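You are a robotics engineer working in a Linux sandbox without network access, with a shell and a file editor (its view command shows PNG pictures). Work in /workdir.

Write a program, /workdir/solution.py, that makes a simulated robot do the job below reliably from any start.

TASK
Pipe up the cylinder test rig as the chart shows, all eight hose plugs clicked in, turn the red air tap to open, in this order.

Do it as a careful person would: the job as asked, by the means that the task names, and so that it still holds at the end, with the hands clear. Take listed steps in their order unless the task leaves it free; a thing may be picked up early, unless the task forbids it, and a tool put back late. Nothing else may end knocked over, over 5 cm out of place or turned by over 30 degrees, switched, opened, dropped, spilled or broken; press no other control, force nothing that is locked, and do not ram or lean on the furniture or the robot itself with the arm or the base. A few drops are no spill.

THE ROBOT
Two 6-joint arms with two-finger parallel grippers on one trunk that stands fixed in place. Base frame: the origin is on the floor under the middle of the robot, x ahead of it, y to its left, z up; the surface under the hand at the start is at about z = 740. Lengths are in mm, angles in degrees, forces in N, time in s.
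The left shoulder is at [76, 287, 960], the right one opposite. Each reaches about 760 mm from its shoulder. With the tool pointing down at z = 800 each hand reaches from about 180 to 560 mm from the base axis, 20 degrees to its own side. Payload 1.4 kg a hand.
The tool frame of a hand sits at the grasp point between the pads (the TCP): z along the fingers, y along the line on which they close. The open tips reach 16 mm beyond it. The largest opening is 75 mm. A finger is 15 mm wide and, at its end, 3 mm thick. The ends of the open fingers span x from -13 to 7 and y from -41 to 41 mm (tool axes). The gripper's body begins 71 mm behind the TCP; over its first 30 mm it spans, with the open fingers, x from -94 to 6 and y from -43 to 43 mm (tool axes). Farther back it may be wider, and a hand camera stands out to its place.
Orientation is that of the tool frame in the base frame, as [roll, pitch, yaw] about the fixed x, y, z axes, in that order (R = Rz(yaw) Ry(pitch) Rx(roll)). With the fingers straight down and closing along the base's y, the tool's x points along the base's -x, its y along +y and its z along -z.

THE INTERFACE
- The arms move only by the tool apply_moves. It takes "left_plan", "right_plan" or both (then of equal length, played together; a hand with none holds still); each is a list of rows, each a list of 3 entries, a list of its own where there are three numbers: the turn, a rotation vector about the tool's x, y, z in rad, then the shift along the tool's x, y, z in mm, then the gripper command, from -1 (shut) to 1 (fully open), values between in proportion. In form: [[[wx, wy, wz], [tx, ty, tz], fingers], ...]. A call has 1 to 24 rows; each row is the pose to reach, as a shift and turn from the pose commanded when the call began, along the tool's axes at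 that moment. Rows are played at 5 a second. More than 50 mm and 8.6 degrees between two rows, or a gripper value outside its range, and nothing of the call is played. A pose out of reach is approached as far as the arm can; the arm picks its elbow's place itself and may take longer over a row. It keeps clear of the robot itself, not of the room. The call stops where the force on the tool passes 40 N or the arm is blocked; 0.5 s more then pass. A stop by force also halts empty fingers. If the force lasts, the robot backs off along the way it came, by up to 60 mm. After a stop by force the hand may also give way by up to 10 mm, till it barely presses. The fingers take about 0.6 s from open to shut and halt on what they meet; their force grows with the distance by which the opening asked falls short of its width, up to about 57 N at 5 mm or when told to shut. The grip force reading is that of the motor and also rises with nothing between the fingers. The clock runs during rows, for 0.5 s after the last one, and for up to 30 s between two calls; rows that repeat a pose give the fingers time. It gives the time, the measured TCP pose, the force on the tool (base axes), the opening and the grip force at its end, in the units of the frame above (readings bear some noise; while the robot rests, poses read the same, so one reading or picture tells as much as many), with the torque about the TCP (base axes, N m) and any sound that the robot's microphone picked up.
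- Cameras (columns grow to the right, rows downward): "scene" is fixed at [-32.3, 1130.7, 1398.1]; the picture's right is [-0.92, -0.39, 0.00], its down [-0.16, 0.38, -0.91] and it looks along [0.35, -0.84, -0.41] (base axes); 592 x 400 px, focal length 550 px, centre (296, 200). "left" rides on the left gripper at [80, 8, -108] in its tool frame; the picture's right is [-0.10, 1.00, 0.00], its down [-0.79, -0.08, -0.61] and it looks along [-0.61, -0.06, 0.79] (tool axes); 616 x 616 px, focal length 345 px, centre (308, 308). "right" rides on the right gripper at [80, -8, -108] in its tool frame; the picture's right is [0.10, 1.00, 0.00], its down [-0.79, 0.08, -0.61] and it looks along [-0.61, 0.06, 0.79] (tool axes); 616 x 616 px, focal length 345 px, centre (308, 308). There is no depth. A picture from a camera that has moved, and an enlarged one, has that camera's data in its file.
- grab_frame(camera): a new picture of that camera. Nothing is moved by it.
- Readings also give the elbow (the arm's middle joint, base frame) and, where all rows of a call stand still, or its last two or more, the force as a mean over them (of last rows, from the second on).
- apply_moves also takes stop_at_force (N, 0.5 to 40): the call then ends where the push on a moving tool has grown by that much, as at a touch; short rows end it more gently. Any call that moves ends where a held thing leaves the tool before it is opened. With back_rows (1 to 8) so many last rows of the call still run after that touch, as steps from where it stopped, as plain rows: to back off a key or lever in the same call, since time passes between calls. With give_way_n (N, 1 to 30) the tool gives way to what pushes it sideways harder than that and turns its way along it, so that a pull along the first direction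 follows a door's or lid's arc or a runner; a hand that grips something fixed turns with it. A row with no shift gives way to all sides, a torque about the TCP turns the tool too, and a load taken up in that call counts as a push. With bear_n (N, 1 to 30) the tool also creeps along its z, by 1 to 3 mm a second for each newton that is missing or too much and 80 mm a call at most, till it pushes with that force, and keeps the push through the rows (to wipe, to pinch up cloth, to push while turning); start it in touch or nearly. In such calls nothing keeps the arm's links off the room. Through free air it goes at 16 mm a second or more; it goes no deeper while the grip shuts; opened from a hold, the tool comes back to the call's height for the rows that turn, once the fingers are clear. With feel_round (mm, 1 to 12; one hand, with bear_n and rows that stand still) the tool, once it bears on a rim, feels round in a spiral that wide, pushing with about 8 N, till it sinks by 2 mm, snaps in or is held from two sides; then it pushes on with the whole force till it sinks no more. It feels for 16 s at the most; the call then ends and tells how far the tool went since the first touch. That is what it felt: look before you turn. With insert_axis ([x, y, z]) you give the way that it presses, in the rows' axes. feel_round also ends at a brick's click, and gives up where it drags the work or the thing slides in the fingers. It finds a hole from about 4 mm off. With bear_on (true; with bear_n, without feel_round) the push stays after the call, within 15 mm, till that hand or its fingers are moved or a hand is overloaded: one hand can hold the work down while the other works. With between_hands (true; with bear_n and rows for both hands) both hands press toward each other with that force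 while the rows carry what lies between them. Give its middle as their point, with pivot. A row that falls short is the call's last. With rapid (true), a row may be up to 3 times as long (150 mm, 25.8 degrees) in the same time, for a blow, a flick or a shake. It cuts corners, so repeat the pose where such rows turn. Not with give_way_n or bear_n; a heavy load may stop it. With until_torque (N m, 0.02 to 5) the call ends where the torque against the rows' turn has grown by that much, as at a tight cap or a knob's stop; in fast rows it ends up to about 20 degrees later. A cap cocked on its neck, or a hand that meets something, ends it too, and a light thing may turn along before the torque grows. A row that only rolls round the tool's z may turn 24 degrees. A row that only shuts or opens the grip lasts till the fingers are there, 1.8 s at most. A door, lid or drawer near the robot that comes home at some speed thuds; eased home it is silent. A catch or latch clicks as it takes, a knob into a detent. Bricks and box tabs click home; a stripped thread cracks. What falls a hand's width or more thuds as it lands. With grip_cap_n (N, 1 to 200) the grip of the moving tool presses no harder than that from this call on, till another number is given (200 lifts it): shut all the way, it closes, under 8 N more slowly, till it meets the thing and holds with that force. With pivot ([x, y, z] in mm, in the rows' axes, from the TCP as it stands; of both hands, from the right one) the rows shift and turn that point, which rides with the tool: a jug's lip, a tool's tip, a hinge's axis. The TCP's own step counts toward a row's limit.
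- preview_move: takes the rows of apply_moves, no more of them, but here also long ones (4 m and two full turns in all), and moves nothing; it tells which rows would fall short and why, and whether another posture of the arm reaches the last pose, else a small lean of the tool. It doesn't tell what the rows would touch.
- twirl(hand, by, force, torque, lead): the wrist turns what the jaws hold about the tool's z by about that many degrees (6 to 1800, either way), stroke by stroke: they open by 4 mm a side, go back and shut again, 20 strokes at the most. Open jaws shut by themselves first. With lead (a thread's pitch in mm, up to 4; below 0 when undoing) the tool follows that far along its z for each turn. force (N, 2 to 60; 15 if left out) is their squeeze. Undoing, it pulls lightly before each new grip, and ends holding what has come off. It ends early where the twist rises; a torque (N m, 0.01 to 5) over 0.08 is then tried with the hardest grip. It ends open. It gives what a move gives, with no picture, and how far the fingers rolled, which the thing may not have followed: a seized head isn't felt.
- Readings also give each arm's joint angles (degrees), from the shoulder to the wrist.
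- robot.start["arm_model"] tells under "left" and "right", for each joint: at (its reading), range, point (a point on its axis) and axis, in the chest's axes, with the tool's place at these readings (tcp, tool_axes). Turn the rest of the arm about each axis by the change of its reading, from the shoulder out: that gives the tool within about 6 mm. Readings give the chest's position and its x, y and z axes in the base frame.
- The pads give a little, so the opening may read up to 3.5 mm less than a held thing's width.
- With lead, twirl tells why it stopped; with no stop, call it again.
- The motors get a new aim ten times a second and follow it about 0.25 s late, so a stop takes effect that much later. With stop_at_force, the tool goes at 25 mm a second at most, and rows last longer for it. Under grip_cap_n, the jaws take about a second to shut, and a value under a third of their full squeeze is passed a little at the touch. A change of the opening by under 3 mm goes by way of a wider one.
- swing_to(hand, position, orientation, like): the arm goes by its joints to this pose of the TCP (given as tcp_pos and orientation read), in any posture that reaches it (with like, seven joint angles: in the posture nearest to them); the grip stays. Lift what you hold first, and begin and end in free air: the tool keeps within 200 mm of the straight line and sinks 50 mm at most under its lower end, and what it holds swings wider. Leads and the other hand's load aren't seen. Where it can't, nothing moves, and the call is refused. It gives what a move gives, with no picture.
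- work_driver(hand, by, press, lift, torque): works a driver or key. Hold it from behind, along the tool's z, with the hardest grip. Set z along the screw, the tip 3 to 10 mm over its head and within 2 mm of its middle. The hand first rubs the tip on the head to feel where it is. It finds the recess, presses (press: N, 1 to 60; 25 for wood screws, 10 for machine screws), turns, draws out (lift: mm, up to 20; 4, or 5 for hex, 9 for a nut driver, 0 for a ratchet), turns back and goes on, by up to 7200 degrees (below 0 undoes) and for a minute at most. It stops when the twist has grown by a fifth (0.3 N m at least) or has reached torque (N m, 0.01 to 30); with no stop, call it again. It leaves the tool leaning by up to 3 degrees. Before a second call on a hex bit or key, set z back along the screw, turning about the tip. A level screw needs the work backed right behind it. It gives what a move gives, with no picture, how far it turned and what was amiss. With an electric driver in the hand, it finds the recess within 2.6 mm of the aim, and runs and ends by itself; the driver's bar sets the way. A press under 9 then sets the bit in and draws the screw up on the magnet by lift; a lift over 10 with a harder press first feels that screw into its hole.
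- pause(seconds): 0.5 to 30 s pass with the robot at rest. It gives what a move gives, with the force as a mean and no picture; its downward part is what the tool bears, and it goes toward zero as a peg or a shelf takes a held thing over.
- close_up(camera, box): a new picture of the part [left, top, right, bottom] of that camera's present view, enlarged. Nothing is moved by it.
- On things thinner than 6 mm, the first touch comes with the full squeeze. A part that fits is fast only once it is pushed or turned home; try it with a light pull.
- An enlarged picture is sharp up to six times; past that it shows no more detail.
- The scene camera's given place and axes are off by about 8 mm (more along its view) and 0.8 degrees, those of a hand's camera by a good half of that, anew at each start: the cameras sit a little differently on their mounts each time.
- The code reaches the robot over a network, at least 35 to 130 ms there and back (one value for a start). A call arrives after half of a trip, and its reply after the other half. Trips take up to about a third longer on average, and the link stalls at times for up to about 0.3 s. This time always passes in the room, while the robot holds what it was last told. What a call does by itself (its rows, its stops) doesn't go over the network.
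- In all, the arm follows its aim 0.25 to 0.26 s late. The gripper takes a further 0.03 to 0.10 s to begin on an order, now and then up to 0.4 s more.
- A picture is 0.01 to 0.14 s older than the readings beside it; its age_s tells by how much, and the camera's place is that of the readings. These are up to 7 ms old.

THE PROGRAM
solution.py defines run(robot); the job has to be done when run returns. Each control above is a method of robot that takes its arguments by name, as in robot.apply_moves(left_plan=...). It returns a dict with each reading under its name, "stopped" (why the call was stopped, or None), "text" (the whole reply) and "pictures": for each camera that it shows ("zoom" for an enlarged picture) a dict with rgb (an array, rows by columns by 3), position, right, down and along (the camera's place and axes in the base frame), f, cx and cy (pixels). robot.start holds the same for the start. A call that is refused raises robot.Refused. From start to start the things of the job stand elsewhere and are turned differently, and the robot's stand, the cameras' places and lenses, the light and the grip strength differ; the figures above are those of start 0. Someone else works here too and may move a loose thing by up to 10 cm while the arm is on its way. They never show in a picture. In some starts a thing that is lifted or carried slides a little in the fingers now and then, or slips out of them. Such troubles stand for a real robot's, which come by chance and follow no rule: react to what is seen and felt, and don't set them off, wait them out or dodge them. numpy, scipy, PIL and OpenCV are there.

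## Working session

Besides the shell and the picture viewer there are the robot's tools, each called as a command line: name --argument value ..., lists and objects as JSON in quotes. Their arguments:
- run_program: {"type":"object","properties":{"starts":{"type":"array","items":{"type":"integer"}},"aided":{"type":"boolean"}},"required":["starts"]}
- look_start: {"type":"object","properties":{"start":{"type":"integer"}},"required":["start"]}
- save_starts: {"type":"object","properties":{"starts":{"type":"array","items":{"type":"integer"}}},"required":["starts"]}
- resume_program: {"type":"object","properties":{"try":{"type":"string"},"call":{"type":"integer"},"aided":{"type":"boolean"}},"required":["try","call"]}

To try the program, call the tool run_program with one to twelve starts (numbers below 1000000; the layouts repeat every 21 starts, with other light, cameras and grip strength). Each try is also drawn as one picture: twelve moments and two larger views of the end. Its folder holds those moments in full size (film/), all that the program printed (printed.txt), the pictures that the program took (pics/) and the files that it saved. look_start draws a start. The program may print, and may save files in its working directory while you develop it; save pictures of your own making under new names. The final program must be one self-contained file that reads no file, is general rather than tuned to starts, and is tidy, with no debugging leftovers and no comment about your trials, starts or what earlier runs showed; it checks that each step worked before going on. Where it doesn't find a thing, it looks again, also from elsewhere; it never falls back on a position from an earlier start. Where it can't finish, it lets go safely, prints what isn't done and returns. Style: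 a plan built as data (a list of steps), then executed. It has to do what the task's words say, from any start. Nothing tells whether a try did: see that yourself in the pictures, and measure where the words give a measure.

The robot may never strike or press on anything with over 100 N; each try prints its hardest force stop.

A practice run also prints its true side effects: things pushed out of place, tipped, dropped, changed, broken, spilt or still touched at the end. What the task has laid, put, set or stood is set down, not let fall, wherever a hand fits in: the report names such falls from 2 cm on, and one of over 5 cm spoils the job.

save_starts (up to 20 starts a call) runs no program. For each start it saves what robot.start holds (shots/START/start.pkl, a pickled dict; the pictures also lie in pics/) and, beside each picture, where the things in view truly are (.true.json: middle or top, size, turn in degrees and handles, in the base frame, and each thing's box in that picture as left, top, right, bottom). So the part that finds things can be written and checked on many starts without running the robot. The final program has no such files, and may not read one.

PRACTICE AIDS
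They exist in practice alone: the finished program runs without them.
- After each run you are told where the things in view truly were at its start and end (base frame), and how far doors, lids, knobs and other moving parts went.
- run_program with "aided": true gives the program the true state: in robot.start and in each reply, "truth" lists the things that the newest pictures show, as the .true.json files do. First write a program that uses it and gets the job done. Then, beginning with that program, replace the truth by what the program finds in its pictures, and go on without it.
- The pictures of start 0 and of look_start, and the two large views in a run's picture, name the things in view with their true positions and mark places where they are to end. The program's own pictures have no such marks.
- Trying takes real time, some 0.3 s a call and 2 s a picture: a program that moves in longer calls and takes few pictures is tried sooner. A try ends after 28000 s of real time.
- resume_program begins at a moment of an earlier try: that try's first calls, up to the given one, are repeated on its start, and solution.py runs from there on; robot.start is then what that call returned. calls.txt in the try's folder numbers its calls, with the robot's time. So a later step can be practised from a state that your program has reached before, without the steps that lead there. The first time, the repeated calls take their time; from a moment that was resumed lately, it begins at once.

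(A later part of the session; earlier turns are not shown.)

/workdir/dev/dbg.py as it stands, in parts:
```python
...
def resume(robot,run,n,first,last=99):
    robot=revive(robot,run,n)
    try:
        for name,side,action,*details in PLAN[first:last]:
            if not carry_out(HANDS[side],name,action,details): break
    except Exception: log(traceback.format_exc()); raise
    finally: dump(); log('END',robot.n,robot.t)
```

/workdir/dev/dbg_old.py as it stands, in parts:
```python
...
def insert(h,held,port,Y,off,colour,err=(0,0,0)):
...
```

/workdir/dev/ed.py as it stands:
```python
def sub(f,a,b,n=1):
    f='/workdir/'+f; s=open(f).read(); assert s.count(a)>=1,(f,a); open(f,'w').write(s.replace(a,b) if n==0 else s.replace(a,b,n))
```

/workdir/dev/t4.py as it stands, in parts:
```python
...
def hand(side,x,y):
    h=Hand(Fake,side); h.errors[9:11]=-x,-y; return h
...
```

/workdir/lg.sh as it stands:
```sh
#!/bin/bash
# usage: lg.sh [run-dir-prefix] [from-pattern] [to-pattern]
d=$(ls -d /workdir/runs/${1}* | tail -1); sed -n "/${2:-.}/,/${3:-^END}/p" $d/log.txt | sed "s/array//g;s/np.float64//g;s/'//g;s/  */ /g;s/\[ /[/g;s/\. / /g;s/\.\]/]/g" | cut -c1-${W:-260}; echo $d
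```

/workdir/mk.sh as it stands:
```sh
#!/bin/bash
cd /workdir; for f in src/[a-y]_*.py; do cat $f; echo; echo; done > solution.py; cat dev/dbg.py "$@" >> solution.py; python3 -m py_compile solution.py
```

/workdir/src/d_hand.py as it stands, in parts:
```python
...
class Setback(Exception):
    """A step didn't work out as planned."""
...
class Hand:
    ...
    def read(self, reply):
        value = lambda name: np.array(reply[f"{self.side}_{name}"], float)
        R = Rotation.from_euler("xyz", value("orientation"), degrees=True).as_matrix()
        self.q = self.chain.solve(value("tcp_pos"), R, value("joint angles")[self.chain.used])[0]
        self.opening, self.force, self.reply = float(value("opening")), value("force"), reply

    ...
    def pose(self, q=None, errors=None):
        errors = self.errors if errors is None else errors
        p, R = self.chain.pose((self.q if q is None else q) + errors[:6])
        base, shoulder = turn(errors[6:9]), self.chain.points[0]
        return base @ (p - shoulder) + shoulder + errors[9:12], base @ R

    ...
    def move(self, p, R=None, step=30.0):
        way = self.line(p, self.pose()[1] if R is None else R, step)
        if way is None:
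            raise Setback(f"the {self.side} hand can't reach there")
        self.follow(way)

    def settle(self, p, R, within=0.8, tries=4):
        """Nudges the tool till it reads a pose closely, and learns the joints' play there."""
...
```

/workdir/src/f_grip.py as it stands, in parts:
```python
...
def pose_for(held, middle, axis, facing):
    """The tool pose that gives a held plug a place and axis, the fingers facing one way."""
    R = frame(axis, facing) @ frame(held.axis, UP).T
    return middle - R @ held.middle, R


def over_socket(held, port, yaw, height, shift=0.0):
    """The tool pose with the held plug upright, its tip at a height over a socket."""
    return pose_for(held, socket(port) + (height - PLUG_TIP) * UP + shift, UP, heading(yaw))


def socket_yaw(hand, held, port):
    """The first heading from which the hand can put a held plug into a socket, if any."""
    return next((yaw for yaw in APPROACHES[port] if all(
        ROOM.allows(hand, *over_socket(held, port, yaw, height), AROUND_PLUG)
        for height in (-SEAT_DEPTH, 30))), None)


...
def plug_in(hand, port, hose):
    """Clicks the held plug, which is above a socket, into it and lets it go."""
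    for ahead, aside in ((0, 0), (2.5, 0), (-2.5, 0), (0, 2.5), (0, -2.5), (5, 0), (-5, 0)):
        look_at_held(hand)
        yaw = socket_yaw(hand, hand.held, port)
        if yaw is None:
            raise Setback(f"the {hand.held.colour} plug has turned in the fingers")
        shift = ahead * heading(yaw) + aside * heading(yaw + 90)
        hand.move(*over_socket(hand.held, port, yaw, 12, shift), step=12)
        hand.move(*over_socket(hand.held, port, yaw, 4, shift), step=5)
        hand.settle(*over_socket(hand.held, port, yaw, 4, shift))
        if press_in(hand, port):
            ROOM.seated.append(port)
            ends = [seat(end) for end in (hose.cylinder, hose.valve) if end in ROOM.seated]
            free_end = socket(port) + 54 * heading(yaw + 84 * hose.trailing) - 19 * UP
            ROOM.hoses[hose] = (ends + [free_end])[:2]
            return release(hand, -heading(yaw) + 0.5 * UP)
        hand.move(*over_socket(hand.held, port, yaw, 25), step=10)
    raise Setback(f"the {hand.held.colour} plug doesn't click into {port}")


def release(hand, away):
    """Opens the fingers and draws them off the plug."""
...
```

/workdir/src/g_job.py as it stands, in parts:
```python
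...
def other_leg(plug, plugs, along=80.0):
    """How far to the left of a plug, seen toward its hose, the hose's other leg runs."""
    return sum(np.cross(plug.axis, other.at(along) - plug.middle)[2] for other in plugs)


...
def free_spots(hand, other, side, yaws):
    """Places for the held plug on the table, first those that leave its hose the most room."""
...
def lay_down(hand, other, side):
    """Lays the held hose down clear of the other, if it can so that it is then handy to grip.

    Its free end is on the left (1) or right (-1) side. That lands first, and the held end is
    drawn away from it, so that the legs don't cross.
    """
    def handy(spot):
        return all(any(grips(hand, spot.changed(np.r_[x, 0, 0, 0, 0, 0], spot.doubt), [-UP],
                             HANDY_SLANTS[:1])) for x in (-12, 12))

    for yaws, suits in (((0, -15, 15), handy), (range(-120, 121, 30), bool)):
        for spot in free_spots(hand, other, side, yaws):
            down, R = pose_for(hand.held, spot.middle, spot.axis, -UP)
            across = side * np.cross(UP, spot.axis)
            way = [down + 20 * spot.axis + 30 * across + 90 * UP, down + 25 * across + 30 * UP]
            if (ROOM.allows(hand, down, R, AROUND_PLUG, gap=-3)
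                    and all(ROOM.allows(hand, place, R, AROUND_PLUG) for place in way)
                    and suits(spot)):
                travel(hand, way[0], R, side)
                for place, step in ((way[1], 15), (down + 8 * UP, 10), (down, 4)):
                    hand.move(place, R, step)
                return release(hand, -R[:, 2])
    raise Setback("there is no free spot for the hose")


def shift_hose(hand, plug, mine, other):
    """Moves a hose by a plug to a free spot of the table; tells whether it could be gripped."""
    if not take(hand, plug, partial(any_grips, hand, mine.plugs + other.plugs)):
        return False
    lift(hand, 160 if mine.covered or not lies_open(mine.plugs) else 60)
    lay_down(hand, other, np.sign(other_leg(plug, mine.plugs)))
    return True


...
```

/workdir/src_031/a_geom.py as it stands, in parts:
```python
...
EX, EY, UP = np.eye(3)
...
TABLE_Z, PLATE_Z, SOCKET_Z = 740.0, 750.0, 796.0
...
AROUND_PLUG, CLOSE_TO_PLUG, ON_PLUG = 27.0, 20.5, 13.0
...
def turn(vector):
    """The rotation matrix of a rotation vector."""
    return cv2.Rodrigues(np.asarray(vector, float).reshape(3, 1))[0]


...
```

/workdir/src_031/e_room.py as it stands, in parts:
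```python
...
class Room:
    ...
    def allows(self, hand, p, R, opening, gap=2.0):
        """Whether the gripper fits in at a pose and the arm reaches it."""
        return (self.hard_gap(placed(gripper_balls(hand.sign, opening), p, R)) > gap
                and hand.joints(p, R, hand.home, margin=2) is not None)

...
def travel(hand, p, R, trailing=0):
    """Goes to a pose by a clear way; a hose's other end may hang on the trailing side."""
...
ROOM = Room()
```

View /workdir/view/a.png

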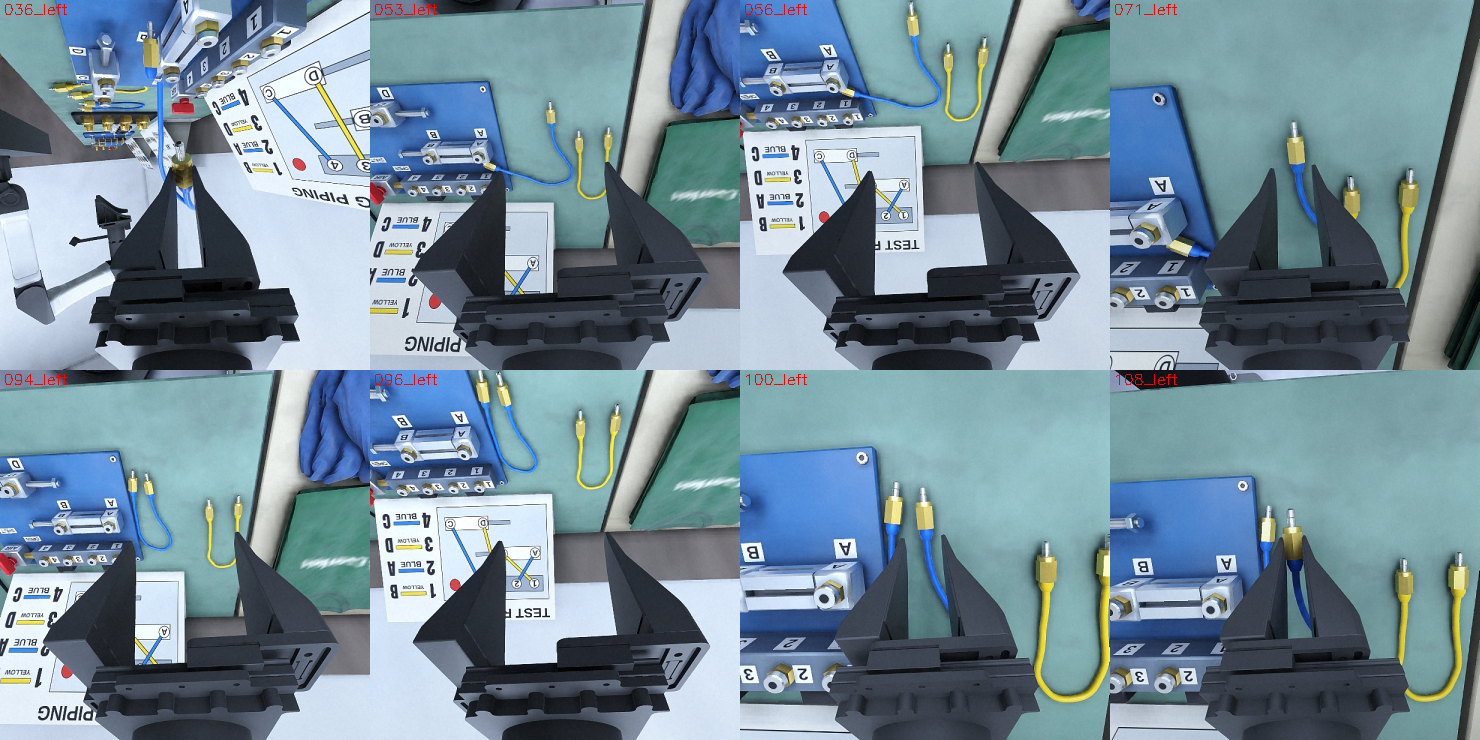

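```bash
cd /workdir && python3 - <<'E'
import sys; sys.path.insert(0,'dev')
from ed import sub
sub('src/g_job.py','''    for yaws, suits in (((0, -15, 15), handy), (range(-120, 121, 30), bool)):
''','''    height = np.clip(hand.pose()[0][2] - TABLE_Z - 20, 90, 190)
    for yaws, suits in (((0, -15, 15), handy), (range(-120, 121, 30), bool)):
''')
sub('src/g_job.py','''            way = [down + 20 * spot.axis + 30 * across + 90 * UP, down + 25 * across + 30 * UP]
''','''            way = [down + 20 * spot.axis + 30 * across + up * UP for up in (height, 90)]
            way += [down + 25 * across + 30 * UP, down + 8 * UP]
''')
sub('src/g_job.py','''                    and all(ROOM.allows(hand, place, R, AROUND_PLUG) for place in way)
''','''                    and all(ROOM.allows(hand, place, R, AROUND_PLUG) for place in way[:3])
''')
sub('src/g_job.py','''                for place, step in ((way[1], 15), (down + 8 * UP, 10), (down, 4)):
''','''                for place, step in zip(way[1:] + [down], (20, 15, 10, 4)):
''')
sub('src/g_job.py','''    lay_down(hand, other, np.sign(other_leg(plug, mine.plugs)))
''','''    lay_down(hand, other, np.sign(np.cross(plug.axis, mine.marks - plug.middle)[:, 2].sum()))
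''')
E
cat > dev/e16.py <<'E'
def run(robot): resume(robot,'031_start9',11,2,4)
ATTEMPTS=3
E
./mk.sh dev/e16.py; grep -n "def lay_down" -A32 src/g_job.py
```

```text
123:def lay_down(hand, other, side):
124-    """Lays the held hose down clear of the other, if it can so that it is then handy to grip.
125-
126-    Its free end is on the left (1) or right (-1) side. That lands first, and the held end is
127-    drawn away from it, so that the legs don't cross.
128-    """
129-    def handy(spot):
130-        return all(any(grips(hand, spot.changed(np.r_[x, 0, 0, 0, 0, 0], spot.doubt), [-UP],
131-                             HANDY_SLANTS[:1])) for x in (-12, 12))
132-
133-    height = np.clip(hand.pose()[0][2] - TABLE_Z - 20, 90, 190)
134-    for yaws, suits in (((0, -15, 15), handy), (range(-120, 121, 30), bool)):
135-        for spot in free_spots(hand, other, side, yaws):
136-            down, R = pose_for(hand.held, spot.middle, spot.axis, -UP)
137-            across = side * np.cross(UP, spot.axis)
138-            way = [down + 20 * spot.axis + 30 * across + up * UP for up in (height, 90)]
139-            way += [down + 25 * across + 30 * UP, down + 8 * UP]
140-            if (ROOM.allows(hand, down, R, AROUND_PLUG, gap=-3)
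141-                    and all(ROOM.allows(hand, place, R, AROUND_PLUG) for place in way[:3])
142-                    and suits(spot)):
143-                travel(hand, way[0], R, side)
144-                for place, step in zip(way[1:] + [down], (20, 15, 10, 4)):
145-                    hand.move(place, R, step)
146-                return release(hand, -R[:, 2])
147-    raise Setback("there is no free spot for the hose")
148-
149-
150-def shift_hose(hand, plug, mine, other):
151-    """Moves a hose by a plug to a free spot of the table; tells whether it could be gripped."""
152-    if not take(hand, plug, partial(any_grips, hand, mine.plugs + other.plugs)):
153-        return False
154-    lift(hand, 160 if mine.covered or not lies_open(mine.plugs) else 60)
155-    lay_down(hand, other, np.sign(np.cross(plug.axis, mine.marks - plug.middle)[:, 2].sum()))
```

resume_program --try "031_start9" --call 11 --aided true

```text
start 9: the program ran to its end; ended at 120 s after 76 calls; force stops 0; side effects: none; picture: runs/034_start9/film.png
truly, at the start (base frame, mm): yellow air hose middle [478.0, 391.0, 744.0]; yellow hose plug middle [385.0, 411.0, 748.0], turned 94.0 degrees; yellow hose plug middle [389.0, 357.0, 748.0], turned 94.0 degrees; blue air hose middle [344.0, 247.0, 744.0]; blue hose plug middle [265.0, 292.0, 748.0], turned 70.0 degrees; blue hose plug middle [247.0, 242.0, 748.0], turned 70.0 degrees; yellow air hose middle [349.0, -120.0, 744.0]; yellow hose plug middle [250.0, -119.0, 748.0], turned 116.0 degrees; yellow hose plug middle [273.0, -167.0, 748.0], turned 116.0 degrees; blue air hose middle [379.0, -280.0, 744.0]; blue hose plug middle [293.0, -239.0, 748.0], turned 81.0 degrees; blue hose plug middle [285.0,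 -292.0, 748.0], turned 81.0 degrees; red air tap middle [466.0, -55.0, 796.0], turned to 0.0 degrees (shut 0.0, open -90.0); piping chart middle [641.0, 90.0, 873.0], turned -91.0 degrees; valve bonnet middle [281.0, -422.0, 767.0], turned 90.0 degrees; valve bonnet middle [344.0, -419.0, 767.0], turned 85.0 degrees
truly, at the end (base frame, mm): yellow air hose middle [478.0, 391.0, 744.0]; yellow hose plug middle [385.0, 411.0, 748.0], turned 94.0 degrees; yellow hose plug middle [389.0, 357.0, 748.0], turned 94.0 degrees; blue air hose middle [439.0, 157.0, 891.0]; blue hose plug middle [394.0, 175.0, 806.0], turned 27.0 degrees; blue hose plug middle [469.0, 120.0, 806.0], turned 53.0 degrees; yellow air hose middle [349.0, -120.0, 744.0]; yellow hose plug middle [250.0, -119.0, 748.0], turned 116.0 degrees; yellow hose plug middle [273.0, -167.0, 748.0], turned 116.0 degrees; blue air hose middle [379.0, -280.0, 744.0]; blue hose plug middle [293.0, -239.0, 748.0], turned 81.0 degrees; blue hose plug middle [285.0, -292.0, 748.0], turned 81.0 degrees; red air tap middle [466.0, -55.0, 796.0], turned to 0.0 degrees (shut 0.0, open -90.0); piping chart middle [641.0, 90.0, 873.0], turned -91.0 degrees; valve bonnet middle [281.0, -422.0, 767.0], turned 90.0 degrees; valve bonnet middle [344.0, -419.0, 767.0], turned 85.0 degrees
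truly, parts that move: red air tap turns from 0 (shut) to -90 (open) degrees: 0 at the start, 0 to 0 on the way, 0 at the end
```

```bash
cd /workdir && W=250 ./lg.sh 034_start9 | grep -v -E 'settle|heard|^ travel|heldfit' | head -50
```

```text
STEP blue hose into A left #12 t19
 survey #16 open True covered False False [[-205.3 347.9 747.2] az-19 t86 s0.83 d[-1.3 0.9 -0.8] Ty70t90, [-223.8 297.5 748.3] az-19 t90 s0.80 d[-1.8 0.5 0.3] Ty70t90] other [([-79., 467]), ([-75., 413])]
 loose #20 agree 32 [[-206.6 348.9 749.8] az-20 t90 s0.90 d[-2.6 1.9 1.8] Ty70t90]
 took #25 t42 [-198.6 347.6 790.7][-19 -26 0] F[0 -1 -1] op13.0 [-2.8 -0 12.8] a62.9 b0.0
 held #28 t44 [-199.6 348.2 820.8][-19 -27 0] F[1 -0 -2] op13.0 [-4.2 -0.2 14 ] a60.4 b0.4 | [-206.3 350.3 806.1] az-19 t87 s0.80 d[-1.3 1.3 -0.9] Ty71t90
 held #31 t50 [-122.9 268.5 907.8][-65 60 -0] F[0 1 0] op13.0 [-2.5 0 12.1] a64.4 b0.2 | [-118.2 258.2 899.4] az-57 t4 s0.89 d[-0.2 0.2 0.4] Ty26t4
 held #35 t54 [-100.6 229.9 836.2][-65 64 0] F[0 1 0] op13.0 [-2.4 0 12 ] a64.0 b0.1 | [-95.5 219.1 828.7] az168 t0 s0.89 d[-0.5 0.1 -0.3] Ty27t0
 press A True [0.6 -0.1 4 ] (-1,0,-5.7|5) (-1,0,-8.8|9) (-2,0,-10.8|12) (-3,0,-14.9|13) (-1,-0,-13.2|3) (0,-0,-12.9|-4) (-1,-0,-13.0|1)
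 released #48 t71 [-106 297.2 846 ][-65 64 0] F[1 -1 -2] op27.0
STEP blue hose into 2 left #48 t71
 loose #51 agree 241 [[-103.3 211.9 772.3] az-160 t15 s0.79 d[-1.3 -0.1 0.3] Ty27t15]
 loose #54 agree 190 [[-103.5 211.6 772.8] az-156 t14 s0.64 d[-1.5 -0.4 0.8] Ty27t15]
 loose #57 agree 0 [[-103.2 213.5 771.3] az-159 t15 s0.78 d[-1.2 1.5 -0.7] Ty27t15]
 took #66 t94 [-116.2 216.6 810.6][-20 62 10] F[1 -2 -3] op14.4 [-0.8 0 12.1] a50.2 b-0.0
 held #71 t100 [-11.6 175.3 854.5][5 50 0] F[-3 1 -0] op14.4 [-0.8 0.1 13.1] a50.6 b-0.3 | [-1.2 176.4 842.1] az-33 t1 s0.84 d[0.8 0.4 0.1] Ty53t2
 press 2 True [0.4 -0.7 3.8] (-1,0,-4.0|5) (-1,-0,-7.5|6) (-2,1,-9.3|11) (-2,2,-12.9|11) (-4,1,-15.4|16) (1,1,-13.0|1) (2,1,-12.5|-6) (0,-0,-13.2|2)
 released #87 t120 [-73.6 168.6 849.1][5 51 -0] F[3 -2 -2] op27.4
END 87 119.8
/workdir/runs/034_start9
```

```bash
cd /workdir && grep STEP runs/030_start3/log.txt | tr '\n' ';'; n=$(grep "STEP blue hose into C" runs/030_start3/log.txt | grep -o '#[0-9]*' | tr -d '#'); cat > dev/e17.py <<E
_pi=plug_in; ONCE=[1]
def plug_in(hand,port,hose):
    if ONCE: ONCE.pop(); hand.move(*over_socket(hand.held,port,socket_yaw(hand,hand.held,port),12),step=12); raise Setback('forced')
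    return _pi(hand,port,hose)
def run(robot): resume(robot,'030_start3',$n,10,12)
ATTEMPTS=3
E
./mk.sh dev/e17.py; echo; echo $n
```

```text
STEP make room right #0 t0;STEP find the rig left #1 t3;STEP blue hose into A left #11 t19;STEP blue hose into 2 left #68 t99;STEP yellow hose into B left #101 t142;STEP yellow hose into 1 left #137 t194;STEP make room left #173 t242;STEP find the rig right #174 t246;STEP yellow hose into D right #182 t261;STEP yellow hose into 3 right #216 t312;STEP blue hose into C right #249 t354;STEP blue hose into 4 right #284 t408;STEP check the plugs right #321 t453;STEP open the air tap right #330 t471;STEP take the hand clear right #359 t516;
249
```

resume_program --try "030_start3" --call 249 --aided true

```text
start 3: the program ran to its end; ended at 545 s after 128 calls; force stops 0; side effects: none; picture: runs/035_start3/film.png
truly, at the start (base frame, mm): yellow air hose middle [502.0, 327.0, 744.0]; yellow hose plug middle [427.0, 390.0, 748.0], turned 65.0 degrees; yellow hose plug middle [409.0, 340.0, 748.0], turned 65.0 degrees; blue air hose middle [540.0, 260.0, 747.0]; blue hose plug middle [454.0, 296.0, 749.0], turned 84.0 degrees; blue hose plug middle [444.0, 245.0, 748.0], turned 83.0 degrees; yellow air hose middle [497.0, -135.0, 744.0]; yellow hose plug middle [401.0, -135.0, 748.0], turned 106.0 degrees; yellow hose plug middle [416.0, -187.0, 748.0], turned 106.0 degrees; blue air hose middle [475.0, -297.0, 744.0]; blue hose plug middle [390.0, -256.0, 748.0], turned 80.0 degrees; blue hose plug middle [381.0, -309.0, 748.0], turned 80.0 degrees; red air tap middle [566.0, -55.0, 796.0], turned to 0.0 degrees (shut 0.0, open -90.0); valve bonnet middle [381.0, -422.0, 767.0], turned 90.0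 degrees; valve bonnet middle [444.0, -419.0, 767.0], turned 85.0 degrees
truly, at the end (base frame, mm): yellow air hose middle [539.0, 124.0, 895.0]; yellow hose plug middle [569.0, 170.0, 806.0], turned 28.0 degrees; yellow hose plug middle [494.0, 85.0, 806.0], turned 131.0 degrees; blue air hose middle [539.0, 149.0, 895.0]; blue hose plug middle [494.0, 175.0, 806.0], turned 27.0 degrees; blue hose plug middle [569.0, 120.0, 806.0], turned 112.0 degrees; yellow air hose middle [494.0, 58.0, 892.0]; yellow hose plug middle [419.0, 35.0, 806.0], turned 148.0 degrees; yellow hose plug middle [569.0, 70.0, 806.0], turned 162.0 degrees; blue air hose middle [494.0, -11.0, 890.0]; blue hose plug middle [419.0, -55.0, 806.0], turned 161.0 degrees; blue hose plug middle [569.0, 20.0, 806.0], turned 177.0 degrees; red air tap middle [566.0, -55.0, 796.0], turned to -0.2 degrees (shut 0.0, open -90.0); piping chart middle [735.0, 69.0, 873.0], turned -91.0 degrees; valve bonnet middle [568.0, -420.0, 767.0], turned 83.0 degrees; blue t-shirt middle [318.0, 653.0, 766.0], its own corners (two of the hem, then the upper outer ends) [[429.0, 600.0, 742.0], [307.0, 577.0, 742.0], [411.0, 723.0, 751.0], [405.0, 525.0, 741.0]], the middle of its top edge [217.0, 619.0, 743.0], 17% lying open
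truly, parts that move: red air tap turns from 0 (shut) to -90 (open) degrees: 0 at the start, -0.2 to 0 on the way, -0.2 at the end
blue hose into C: forced
```

```bash
cd /workdir && W=250 ./lg.sh 035_start3 | grep -v -E 'settle|heard|heldfit' | head -50
```

```text
STEP blue hose into C right #250 t355
 travel #251 t360 [-265.9 -156.2 1003.5][0 -4 -1] F[-2 -0 -3] op27.0 cpu0.2
 travel #254 t370 [-267.1 -163.3 996.7][0 21 -2] F[2 -1 1] op75.0 cpu0.2
 survey #255 open True covered False False [[-181.7 -203.3 748.1] az-9 t87 s0.79 d[-2.7 -2.3 0.1] Ty80t90, [-191.1 -256.4 747.9] az-8 t87 s0.77 d[-3.1 -2.4 -0.1] Ty80t90] other []
 travel #257 t380 [-158.6 -208.8 800.3][-9 -24 -0] F[-6 0 1] op26.6 cpu0.2
 loose #259 agree 0 [[-181.6 -202.8 749.8] az-10 t89 s0.88 d[-2.6 -1.8 1.8] Ty80t90]
 took #263 t386 [-172.5 -202.7 787.9][-11 -26 0] F[1 0 -2] op13.0 [-1.8 -0 11.5] a62.9 b0.0
 held #266 t387 [-173.5 -202.7 817.8][-11 -26 -0] F[1 -0 -2] op13.0 [-2.1 0 11.7] a63.9 b-0.6 | [-181.2 -201.1 806.5] az-11 t90 s0.85 d[-2.2 -0.1 2.5] Ty79t91
 travel #267 t393 [-145.9 -60.3 909 ][70 63 -1] F[1 0 -2] op13.0 cpu0.2
 held #269 t393 [-145.5 -60.3 908.5][70 63 -0] F[1 0 -2] op13.0 [-1.8 0 11.1] a64.6 b-0.2 | [-141.8 -50.4 900.6] az80 t1 s0.84 d[-0.8 0.6 -0.4] Ty159t2
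 travel #276 t412 [-159.4 -118.9 932 ][-60 -25 2] F[-0 -0 -1] op13.0 cpu0.3
 released #283 t422 [-131.8 -114.6 823.5][-60 -25 0] F[4 1 -2] op26.8
 laid
PRINT blue hose into C: forced
 let_go at #283 t422 [-131.8 -114.6 823.5][-60 -25 0] F[4 1 -2] op26.8 grip -0.28 missed []
 travel #285 t426 [-263.7 -161.1 995.9][0 -5 -2] F[3 0 1] op26.8 cpu0.2
 travel #288 t436 [-267.5 -163.5 999.1][-1 21 -1] F[2 1 1] op75.0 cpu0.2
 survey #289 open True covered False False [[-201.2 -113.5 747.8] az-61 t88 s0.83 d[-0.2 -0.5 -0.2] Ty30t90, [-149.9 -80.6 747.9] az-61 t88 s0.82 d[-0.9 -0.6 -0.1] Ty30t90] other []
 travel #291 t448 [-137.3 -105 797 ][-60 -25 -0] F[-4 0 0] op26.8 cpu0.3
 loose #293 agree 44 [[-150.4 -81.9 748.7] az-60 t90 s0.87 d[-1.4 -1.9 0.7] Ty30t90]
 took #298 t455 [-146.8 -87.7 788.2][-60 -27 -0] F[0 0 -2] op12.8 [-2.1 0 10.5] a63.0 b0.0
 held #301 t456 [-149.2 -87.9 816.5][-60 -27 -0] F[-0 -0 -2] op12.8 [-0.8 0 11.4] a62.8 b-0.1 | [-153.7 -80.1 806 ] az-60 t90 s0.84 d[-1.7 -0.1 1 ] Ty30t91
 travel #303 t464 [-140.8 -58.2 914 ][69 62 -0] F[2 -0 -1] op13.0 cpu0.4
 held #305 t464 [-140.7 -58.3 913.7][69 62 -0] F[2 -0 -1] op13.0 [-0.6 0.1 11.1] a63.5 b-0.4 | [-137.3 -48.9 904.5] az56 t1 s0.83 d[-0.3 0.1 -0.5] Ty159t2
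 held #309 t468 [-128.8 -16.7 837.1][70 64 -1] F[-0 0 2] op13.0 [-0.4 -0 11 ] a64.1 b-0.2 | [-125.3 -7.3 828.1] az112 t1 s0.78 d[-0.3 -0.3 -0.9] Ty160t0
 press C False [2.5 1 5.9] (2,1,-2.1|6) (-2,0,2.3|-4)
 held #320 t479 [-152.2 -9.3 855.2][70 64 -0] F[-0 -0 -3] op12.8 [-0.5 -0 11.2] a63.8 b-0.1 | [-148.6 0.3 846.4] az-142 t1 s0.84 d[-0.6 -0.7 -0.6] Ty160t0
 press C False [1.4 2.8 3.4] (2,3,-2.1|5) (0,2,5.1|-2)
 held #327 t486 [-153.8 -9.5 856 ][70 64 -1] F[-0 1 -3] op12.8 [-0.6 -0.1 11.3] a63.7 b-0.0 | [-150.1 0.3 847.1] az-167 t1 s0.83 d[0.9 -1.7 0.1] Ty160t0
 press C True [-0.5 -1.7 4.1] (-0,-2,-4.9|4) (-1,-2,-8.9|6) (-1,-2,-11.1|10) (-2,-2,-13.1|14) (-2,-3,-18.6|13) (-0,-1,-12.9|-3) (1,-1,-11.9|-6) (0,-1,-13.3|-0)
 released #340 t502 [-175.6 -68.7 845.3][71 64 -0] F[5 1 -3] op26.8
STEP blue hose into 4 right #340 t502
 travel #341 t504 [-178 -81.5 873.6][45 35 0] F[2 -0 -2] op26.8 cpu0.4
 loose #343 agree 138 [[-102.6 -9.1 786.1] az-28 t11 s0.77 d[-0.6 -0.1 0.1] Ty162t11]
 travel #344 t508 [-110.3 -94.5 864.5][90 40 0] F[-4 -0 -0] op26.8 cpu0.3
 loose #346 agree 159 [[-101.9 -10.3 784.9] az-17 t11 s0.74 d[0.1 -1.3 -1.1] Ty162t11]
 travel #347 t512 [-122.5 -55.4 816.4][60 61 11] F[0 -0 2] op26.8 cpu0.4
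 loose #349 agree 59 [[-102.6 -9.2 785.4] az-28 t11 s0.78 d[-0.6 -0.2 -0.6] Ty162t11]
 took #353 t518 [-108.4 -20 820 ][60 63 11] F[0 -1 -2] op13.2 [-1.4 -0 12.3] a62.9 b-0.0
 held #361 t527 [-0.4 62.9 853.7][90 63 0] F[-4 -2 0] op13.2 [-3.5 -0.1 14 ] a61.8 b0.5 | [-0.4 77.1 845.9] az-105 t1 s0.83 d[-0.4 1.1 0.9] Ty177t0
 press 4 True [0.4 -0.2 5.2] (0,-1,-7.2|5) (0,-1,-9.8|9) (0,-2,-12.3|11) (-1,-1,-17.4|13) (-0,1,-11.8|0) (1,1,-9.9|-5) (0,1,-12.1|1)
 released #377 t545 [-2.8 -1.4 841.6][90 62 1] F[-1 1 -1] op27.0
END 377 545.4
/workdir/runs/035_start3
```

```bash
cd /workdir && W=250 ./lg.sh 035_start3 | grep -E 'settle|press' ; grep -h "press" runs/03[01]_*/log.txt | awk '{print $2,$3}' | sort | uniq -c | tr '\n' ';'; grep -h -B1 "press . False" runs/03[01]_*/log.txt runs/02[0-3]_*/log.txt | cut -c1-220
```

```text
 settle [0.4 0.6 2.7] [-0.5 -0.2 -1.4] [-1.7 -0.9 -2.5] [2 0.9 1.3] [2.1 0.9 1.8]
 press C False [2.5 1 5.9] (2,1,-2.1|6) (-2,0,2.3|-4)
 press C False [1.4 2.8 3.4] (2,3,-2.1|5) (0,2,5.1|-2)
 press C True [-0.5 -1.7 4.1] (-0,-2,-4.9|4) (-1,-2,-8.9|6) (-1,-2,-11.1|10) (-2,-2,-13.1|14) (-2,-3,-18.6|13) (-0,-1,-12.9|-3) (1,-1,-11.9|-6) (0,-1,-13.3|-0)
 settle [-0.3 -0.1 -3.4] [0.4 0.3 -3.6] [-1.7 -0.4 -2.4] [-0.5 -0.5 2.4] [0.4 -0.2 1.2]
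 press 4 True [0.4 -0.2 5.2] (0,-1,-7.2|5) (0,-1,-9.8|9) (0,-2,-12.3|11) (-1,-1,-17.4|13) (-0,1,-11.8|0) (1,1,-9.9|-5) (0,1,-12.1|1)
      9 1 True;      9 2 True;      1 3 False;      9 3 True;      9 4 True;      3 A False;      9 A True;      9 B True;      9 C True;      9 D True;  held #470 t794 [ -2.4 115.2 851.5][70. 63. -0.] F[-6. -5. -0.] op12.9 [-1.5  0.2 14.1] a62.9 b-0.5 | [  1.9 127.8 842. ] az-57 t0 s0.69 d[-1.1  1.8  2. ] Ty-19t1
  press 3 False [-0.3 -0.1  3.6] (-1,-1,-1.2|4) (-0,-1,2.4|-0)
--
  held #31 t53 [-100.6  232.   838.3][-65.  71.   0.] F[0. 1. 1.] op13.0 [-1.8 -0.1 15. ] a71.6 b0.1 | [-94.5 218.6 830.6] az-89 t0 s0.84 d[-1.5 -1.4  0.6] Ty26t1
  press A False [0.1 0.1 4.9] (3,-1,-0.8|6) (-1,-2,5.9|-4)
--
  held #32 t59 [-98.6 230.4 838.9][-65.  63.   0.] F[1. 1. 1.] op13.0 [-2.4 -0.1 11.1] a63.3 b0.0 | [-94.  220.4 831.4] az-99 t0 s0.87 d[-1.  -0.6  0.4] Ty26t1
  press A False [0.8 0.4 3.8] (2,-0,-1.2|6) (-1,-0,5.0|-4)
--
    settle [ 1.6 -0.3 -0.1] [-0.3 -0.5 -1.2] [-0.7  0.  -1.5] [ 0.3  0.4 -0.6]
  press A False [ 1.4 -1.8  3.3] (3,-1,-1.4|5) (0,-2,5.9|-4)
--
    settle [-1.4 -0.4 -0.8] [-1.5 -0.1 -4.5] [-1.9 -0.2 -3.3] [ 0.4 -0.3 -0.5]
  press 1 False [ 0.5 -0.3  3.5] (2,0,-1.2|6) (-2,-1,2.5|-3)
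--
  held #146 t218 [ -3.1 238.4 866.3][-65.  61.   0.] F[-1. -0. -3.] op12.8 [ 0.7 -0.1 16.5] a60.6 b-0.5 | [  2.9 225.6 853.1] az179 t1 s0.84 d[0.9 1.6 1.1] Ty27t1
  press 1 False [ 0.6 -1.7  3.4] (2,-2,-1.8|6) (-1,-3,4.5|-4)
```

```bash
cd /workdir && python3 - <<'E'
import sys; sys.path.insert(0,'dev')
from ed import sub
s=open('src/g_job.py').read()
a=s.index('    height = np.clip(hand.pose()'); b=s.index('    raise Setback("there is no free spot')
s=s[:a]+'''    higher = np.clip(hand.pose()[0][2] - TABLE_Z - 110, 0, 100)
    for yaws, suits in (((0, -15, 15), handy), (range(-120, 121, 30), bool)):
        for spot in free_spots(hand, other, side, yaws):
            down, R = pose_for(hand.held, spot.middle, spot.axis, -UP)
            across = side * np.cross(UP, spot.axis)
            way = [down + 20 * spot.axis + 30 * across + 90 * UP, down + 25 * across + 30 * UP]
            top = way[0] + higher * UP, R @ turn(-np.radians(0.25 * higher) * EY)
            if (ROOM.allows(hand, down, R, AROUND_PLUG, gap=-3)
                    and all(ROOM.allows(hand, place, R, AROUND_PLUG) for place in way)
                    and ROOM.allows(hand, *top, AROUND_PLUG) and suits(spot)):
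                travel(hand, *top, side)
                for place, step in zip(way + [down + 8 * UP, down], (20, 15, 10, 4)):
                    hand.move(place, R, step)
                return release(hand, -R[:, 2])
'''+s[b:]
open('src/g_job.py','w').write(s)
sub('src/f_grip.py','hand.settle(*over_socket(hand.held, port, yaw, 4, shift))','hand.settle(*over_socket(hand.held, port, yaw, 4, shift), tries=6)')
E
W=250 ./lg.sh 030_start17 'STEP yellow hose into 3' 'STEP check' | grep -v -E '^ travel|settle|heard|heldfit'; W=200 ./lg.sh 031_start15 | grep -E 'STEP|survey|laid'
```

```text
STEP yellow hose into 3 right #449 t767
 loose #452 agree 190 [[-102.7 58.9 773.7] az-32 t8 s0.80 d[0.3 -2.1 0.7] Ty-33t8]
 loose #455 agree 149 [[-102.6 59.3 773.8] az-30 t8 s0.72 d[0.4 -1.7 0.8] Ty-33t8]
 took #462 t785 [-111.1 48.1 808.6][52 62 9] F[2 1 -2] op12.9 [-1.4 -0 12.2] a63.1 b0.0
 held #470 t794 [-2.4 115.2 851.5][70 63 -0] F[-6 -5 -0] op12.9 [-1.5 0.2 14.1] a62.9 b-0.5 | [1.9 127.8 842 ] az-57 t0 s0.69 d[-1.1 1.8 2 ] Ty-19t1
 press 3 False [-0.3 -0.1 3.6] (-1,-1,-1.2|4) (-0,-1,2.4|-0)
 held #478 t802 [-4.9 113.3 860.3][65 63 -1] F[-0 -1 -2] op12.9 [-1.7 0.2 14.3] a62.2 b-0.4 | [0.7 125.7 850.9] az-132 t1 s0.72 d[-0.3 1.7 2.9] Ty-24t1
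 # 488 apply_moves STOP: stopped in row 2 (right hand): the arm was blocked; the commanded pose is now the measured one {}
 press 3 True [0.9 2.8 3.3] (-0,-0,-3.9|6) (-1,-0,-8.2|8) (-1,-0,-10.7|11) (-1,2,-7.0|1) (-1,2,-11.2|0) (-0,1,-11.6|2) (0,2,-8.7|-4) (-0,2,-11.3|3)
 # 493 apply_moves {right hand out of reach, approached as far as the arm can: "row 1 (row 1: the arm cant take that pose from this posture; short by 0.0 mm and 3.0 degrees)"}
 # 493 TEXT time_s: 821.8
left_tcp_pos: [275.7, 376.1, 1026.4]
left_orientation: [179.9, 0.1, 179.7]
left_force: [0.5, -1.0, -0.6]
left_mean force: [-0.75, -0.11, -0.25]
left_wrist_torque: [0.06, 0.04, -0.01]
left_opening: 26.5
left_finger_force: 0.1
left_joint angles: [-16.2, 0.3, 0.0, 93.6, 85.9, 90.1, -16.5]
left_elbow: [81.0, 306.1, 1223.9]
right_tcp_pos: [566.0, 108.8, 820.2]
right_orientation: [-178.2, 
 released #495 t824 [-28.6 55.4 848.3][70 62 -1] F[5 4 -1] op26.9
STEP blue hose into C right #495 t824
 survey #500 open True covered False False [[-173.1 -42.7 747.9] az-3 t88 s0.84 d[0.9 0.3 -0.1] Ty87t90, [-179.7 -116.1 747.9] az5 t89 s0.77 d[-1.7 -2.1 -0.1] Ty95t90] other []
 no grip
 loose #504 agree 95 [[-179.3 -115 749.3] az4 t90 s0.88 d[-1.3 -1 1.3] Ty95t90]
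 took #510 t858 [-173.4 -113.9 790.5][4 -15 -0] F[5 2 -2] op12.9 [-1.9 -0 11.1] a74.9 b0.0
 released #518 t869 [-190.7 -145.2 828.7][-0 -15 -0] F[0 0 -2] op26.9
 laid
 survey #523 open True covered False False [[-215 -144.2 748.1] az1 t88 s0.83 d[-2 -0.2 0.1] Ty90t90, [-198.8 -47.1 748.5] az-20 t89 s0.81 d[-2.8 -0.1 0.5] Ty70t90] other []
 no grip
 loose #527 agree 103 [[-196 -47.6 748.7] az-20 t90 s0.82 d[0 -0.6 0.7] Ty70t90]
 took #535 t903 [-198.9 -43.7 787.5][-20 -5 -0] F[1 0 -2] op12.9 [-9.2 0 15.9] a84.9 b-0.0
 released #543 t916 [-227.7 -82.3 835.1][-0 -5 0] F[0 1 -2] op26.5
 laid
 survey #548 open True covered False False [[-233.1 -153.2 747.6] az4 t89 s0.85 d[0.9 -0.2 -0.4] Ty93t90, [-234.4 -83.7 748.3] az-1 t89 s0.85 d[0.6 0.3 0.3] Ty89t90] other []
 loose #552 agree 66 [[-235.9 -84.7 749.9] az-2 t90 s0.90 d[-0.9 -0.7 1.9] Ty89t90]
 took #558 t946 [-226.7 -84.1 790.4][-2 -27 -0] F[1 -1 -2] op12.9 [-1.6 -0 11.8] a63.3 b0.0
 held #564 t956 [-127.5 -22.3 836.2][69 63 -0] F[-0 -1 0] op12.9 [-1.7 0.2 12.7] a63.7 b0.1 | [-123.3 -10.9 827.6] az102 t0 s0.83 d[0.7 -0.9 -0.4] Ty159t1
 press C True [0.1 0 3.8] (-1,-0,-4.5|4) (-1,-0,-6.4|7) (-1,-2,-10.5|10) (-2,-2,-16.7|10) (-1,1,-12.3|2) (-0,1,-10.8|-9) (-0,-0,-12.5|2)
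 released #580 t976 [-177.2 -70.9 846.7][70 64 0] F[3 3 -3] op26.9
STEP blue hose into 4 right #580 t976
 loose #583 agree 142 [[-104.6 -7.5 773.1] az-35 t10 s0.75 d[-0.6 0.5 0.1] Ty162t10]
 loose #586 agree 143 [[-103.5 -8.7 772 ] az-32 t11 s0.78 d[0.5 -0.7 -1 ] Ty162t10]
 loose #589 agree 28 [[-103.3 -8.9 772.7] az-32 t10 s0.82 d[0.7 -0.9 -0.3] Ty162t10]
 took #593 t992 [-109.6 -19.3 812.1][52 62 10] F[2 0 -2] op14.4 [0.6 0 14.3] a63.2 b-0.0
 held #601 t1002 [-3 64.5 855.8][90 63 0] F[-7 -2 -0] op14.4 [0.5 0.4 14.4] a62.8 b-0.7 | [-3.6 77.2 844.4] az-24 t1 s0.85 d[-0.6 1.2 1.4] Ty-162t2
 press 4 True [0.6 -0.6 2.9] (0,-1,-4.3|5) (-0,-1,-9.5|7) (-1,-2,-11.4|11) (-1,-2,-16.5|14) (-0,0,-11.3|2) (1,-1,-9.8|-4) (-1,1,-11.3|2)
 released #617 t1023 [-1.9 -2.7 849.8][91 64 -1] F[-3 1 -1] op26.9
STEP check the plugs right #617 t1023
/workdir/runs/030_start17
STEP make room right #0 t0
STEP find the rig left #1 t2
STEP blue hose into A left #13 t22
 survey #17 open True covered False False [[-197.1 286.6 747.8] az13 t89 s0.71 d[-2.1 1.6 -0.2] Ty103t90, [-206.3 338.5 747.5] az13 t88 s0.71 d[0.7 0.5 -0.5] Ty103t90] other [([-96., 445]), ([-109., 3
STEP blue hose into 2 left #63 t95
STEP yellow hose into B left #97 t143
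 survey #102 open True covered False False [[-111 393.1 747.7] az-10 t90 s0.81 d[0 1.1 -0.3] Ty79t90, [-103.8 446.4 747.8] az-9 t89 s0.80 d[-2.8 1.4 -0.2] Ty80t90] other []
 laid
 survey #124 open True covered False False [[-194.4 403 748.1] az1 t88 s0.84 d[-2.4 -1 0.1] Ty89t90, [-192.2 361.9 748.2] az-10 t89 s0.84 d[-0.2 0.9 0.2] Ty80t90] other []
STEP yellow hose into 1 left #153 t240
STEP make room left #191 t294
STEP find the rig right #192 t298
STEP yellow hose into D right #202 t316
 survey #206 open True covered False False [[-79.4 -83.5 747.3] az-24 t88 s0.80 d[-0.4 -0.5 -0.7] Ty67t90, [-101.3 -132.8 747.8] az-23 t89 s0.79 d[-1.3 -0.8 -0.2] Ty66t90] other [([-105., -255]), ([-9
 laid
 survey #229 open True covered False False [[-209.6 -156.7 748 ] az7 t88 s0.85 d[-3.6 -1.7 0 ] Ty96t90, [-211.4 -82.6 747.7] az-0 t88 s0.83 d[0.6 -0.6 -0.3] Ty90t90] other [([-89., -206]), ([-104., -2
STEP yellow hose into 3 right #259 t414
STEP blue hose into C right #294 t461
 survey #299 open True covered False False [[-108.4 -252.8 747.7] az-20 t89 s0.76 d[0.6 0.2 -0.3] Ty69t90, [-92.5 -204.7 747.8] az-19 t94 s0.72 d[-2.5 -2.7 -0.2] Ty70t90] other []
 laid
 survey #321 open True covered False False [[-195.1 -144.7 748 ] az-22 t88 s0.84 d[-0.1 -0.7 0 ] Ty68t90, [-211.7 -243.3 747.7] az1 t88 s0.82 d[1.3 -0.3 -0.3] Ty90t90] other []
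STEP blue hose into 4 right #355 t568
STEP check the plugs right #391 t612
STEP open the air tap right #400 t631
STEP take the hand clear right #429 t678
```

```bash
cd /workdir && cat runs/01[5-9]_*/log.txt runs/02[0-3]_*/log.txt runs/03[01]_*/log.txt | grep PRINT | sed -E 's/PRINT [^:]*: //; s/(blue|yellow) //; s/row [0-9]+ \([a-z ]*\)//' | sort | uniq -c | sort -rn | cut -c1-170; grep -l "no longer" runs/*/log.txt; awk 'length>100{print FILENAME": "FNR": "length}' src/*.py; ./mk.sh dev/none.py
```

```text
     20 the plug is no longer where it was seen
     19 PRINT The rig is piped up and the tap is open.
     12 the left hand fell short
     11 the free plug can't be gripped
     10 no loose plug is to be seen
      8 the plug has moved to where the hand doesn't fit
      8 the free plug had to be moved first
      7 the hose can't be gripped for plugging in
      6 the hose lies out of reach
      5 the right hand fell short
      5 the fingers shut to 0 mm instead of on a plug
      4 stopped in : the held thing left the tool; the commanded pose is now the measured one
      3 the plug has slipped out of the fingers
      3 the plug doesn't sit well in the fingers
      2 stopped in : the arm was blocked; the commanded pose is now the measured one
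      1 the right hand can't reach there
      1 the rig isn't in view
      1 the plug has turned in the fingers
      1 the left hand can't reach there
      1 the fingers don't get round the plug
      1 stopped in : the force on the tool passed its limit at 56 N (the readings are from after the stop); the commanded pose is now the measured one
      1 stopped in : the force on the tool passed its limit at 54 N (the readings are from after the stop); the commanded pose is now the measured one
      1 stopped in : the force on the tool passed its limit at 53 N (the readings are from after the stop); the commanded pose is now the measured one
      1 stopped in : the force on the tool passed its limit at 46 N (the readings are from after the stop); the commanded pose is now the measured one
      1 hose into C; blue hose into 4; check the plugs; open the air tap; take the hand clear
      1 hose into A; blue hose into 2; yellow hose into B; yellow hose into 1; make room; find the rig; yellow hose into D; yellow hose into 3; blue hose into C; blue hos
      1 hose into 3; blue hose into C; blue hose into 4; open the air tap; take the hand clear
      1 hose into 3; blue hose into C; blue hose into 4; check the plugs; open the air tap; take the hand clear
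      1 hose into 2; yellow hose into B; yellow hose into 1; make room; find the rig; yellow hose into D; yellow hose into 3; blue hose into C; blue hose into 4; check th
      1 hose into 1; make room; find the rig; yellow hose into D; yellow hose into 3; blue hose into C; blue hose into 4; check the plugs; open the air tap; take the hand
      1 PRINT right [ 0.  45.  52.  86.5 90.  25. ] [ 0.1 -0.2  0.1 -3.1  0.1 -0. ] [-4. -0. -2.] [ 475. -281.  937.]
      1 PRINT right [ 0.  45.  52.  86.5 90.  25. ] [ 0.  -0.   0.4 -0.5 -0.  -0.1] [2. 0. 1.] [ 463. -281.  937.]
      1 PRINT right [ 0.  45.  52.  86.5 90.   0. ] [-0.1 -0.6  0.5 -3.1 -0.   0. ] [-6. -0. -2.] [ 469. -300.  939.]
      1 PRINT right [ 0.  45.  52.  86.5 90.   0. ] [ 0.1  0.1 -0.6  0.1  0.1  0.2] [-6. -0. -2.] [ 460. -299.  941.]
      1 PRINT right [ 0.  10.  88.  86.5 90.  25. ] [-0.  -0.1  0.  -0.2 -0.1 -0.3] [-1.  0. -2.] [ 318. -281. 1009.]
      1 PRINT right [ 0.  10.  88.  86.5 90.  25. ] [ 0.2 -0.1  0.3 -0.  -0.1  0. ] [-5. -0. -2.] [ 317. -280. 1008.]
      1 PRINT right [ 0.  10.  88.  86.5 90.   0. ] [ 0.1 -0.2  0.  -0.2  0.1  0.2] [1. 1. 1.] [ 314. -300. 1010.]
      1 PRINT right [ 0.  10.  88.  86.5 90.   0. ] [ 0.  -0.1  0.  -0.1 -0.   0.1] [-2.  1. -1.] [ 314. -300. 1009.]
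      1 PRINT right [  0.   45.   52.   86.5  90.  -25. ] [-0.1 -0.3 -0.  -3.1  0.   0.1] [ 0.  0. -0.] [ 475. -320.  939.]
      1 PRINT right [  0.   45.   52.   86.5  90.  -25. ] [-0.1  0.1  0.1 -0.4 -0.1  0.1] [ 3. -0.  1.] [ 464. -319.  937.]
      1 PRINT right [  0.   10.   88.   86.5  90.  -25. ] [ 0.1 -0.1 -0.  -0.3  0.   0.2] [2. 0. 2.] [ 319. -318. 1009.]
      1 PRINT right [  0.   10.   88.   86.5  90.  -25. ] [ 0.1 -0.1  0.4 -0.4 -0.   0.1] [-0.  1. -1.] [ 318. -318. 1007.]
      1 PRINT left [ 0.  45.  52.  86.5 90.  25. ] [ 0.1  0.1  0.4 -0.8 -0.  -0. ] [ 5. -0.  1.] [464. 280. 937.]
      1 PRINT left [ 0.  45.  52.  86.5 90.  25. ] [ 0.  -0.4  0.3 -0.3  0.  -0.1] [-0.  0.  0.] [463. 281. 940.]
      1 PRINT left [ 0.  45.  52.  86.5 90.   0. ] [-0.  -0.2 -0.1 -0.6  0.   0.1] [ 3. -0.  1.] [461. 300. 940.]
      1 PRINT left [ 0.  45.  52.  86.5 90.   0. ] [ 0.1 -0.5  0.2 -0.3  0.1  0.2] [-2.  1.  0.] [459. 299. 942.]
      1 PRINT left [ 0.  10.  88.  86.5 90.  25. ] [-0.1  0.2 -0.1  0.1 -0.1 -0.3] [ 1. -2.  0.] [ 318.  282. 1008.]
      1 PRINT left [ 0.  10.  88.  86.5 90.  25. ] [ 0.  -0.1  0.  -0.  -0.1 -0.1] [-2. -1. -1.] [ 318.  281. 1009.]
      1 PRINT left [ 0.  10.  88.  86.5 90.   0. ] [-0.   0.  -0.3  0.2  0.2  0.1] [-3. -1. -1.] [ 314.  301. 1010.]
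      1 PRINT left [ 0.  10.  88.  86.5 90.   0. ] [ 0.2 -0.1 -0.1  0.1  0.1 -0.1] [-4. -0. -2.] [ 313.  299. 1010.]
      1 PRINT left [  0.   45.   52.   86.5  90.  -25. ] [ 0.1 -0.5  0.6 -0.4  0.1  0. ] [ 2. -1.  1.] [462. 318. 940.]
      1 PRINT left [  0.   45.   52.   86.5  90.  -25. ] [ 0.1  0.1 -0.3 -0.7 -0.   0.2] [-2.  0.  0.] [467. 318. 939.]
      1 PRINT left [  0.   10.   88.   86.5  90.  -25. ] [ 0.1 -0.1 -0.1 -0.   0.1  0.2] [-2. -0. -1.] [ 318.  318. 1010.]
      1 PRINT left [  0.   10.   88.   86.5  90.  -25. ] [ 0.1  0.2 -0.2 -0.2  0.1  0.2] [1. 0. 1.] [ 320.  318. 1009.]
runs/018_start1/log.txt
runs/018_start3/log.txt
runs/020_start4/log.txt
runs/023_start17/log.txt
src/c_plug.py: 163: 103
src/c_plug.py: 164: 110
src/c_plug.py: 192: 103
src/d_hand.py: 180: 101
src/d_hand.py: 257: 101
src/g_job.py: 17: 102
```

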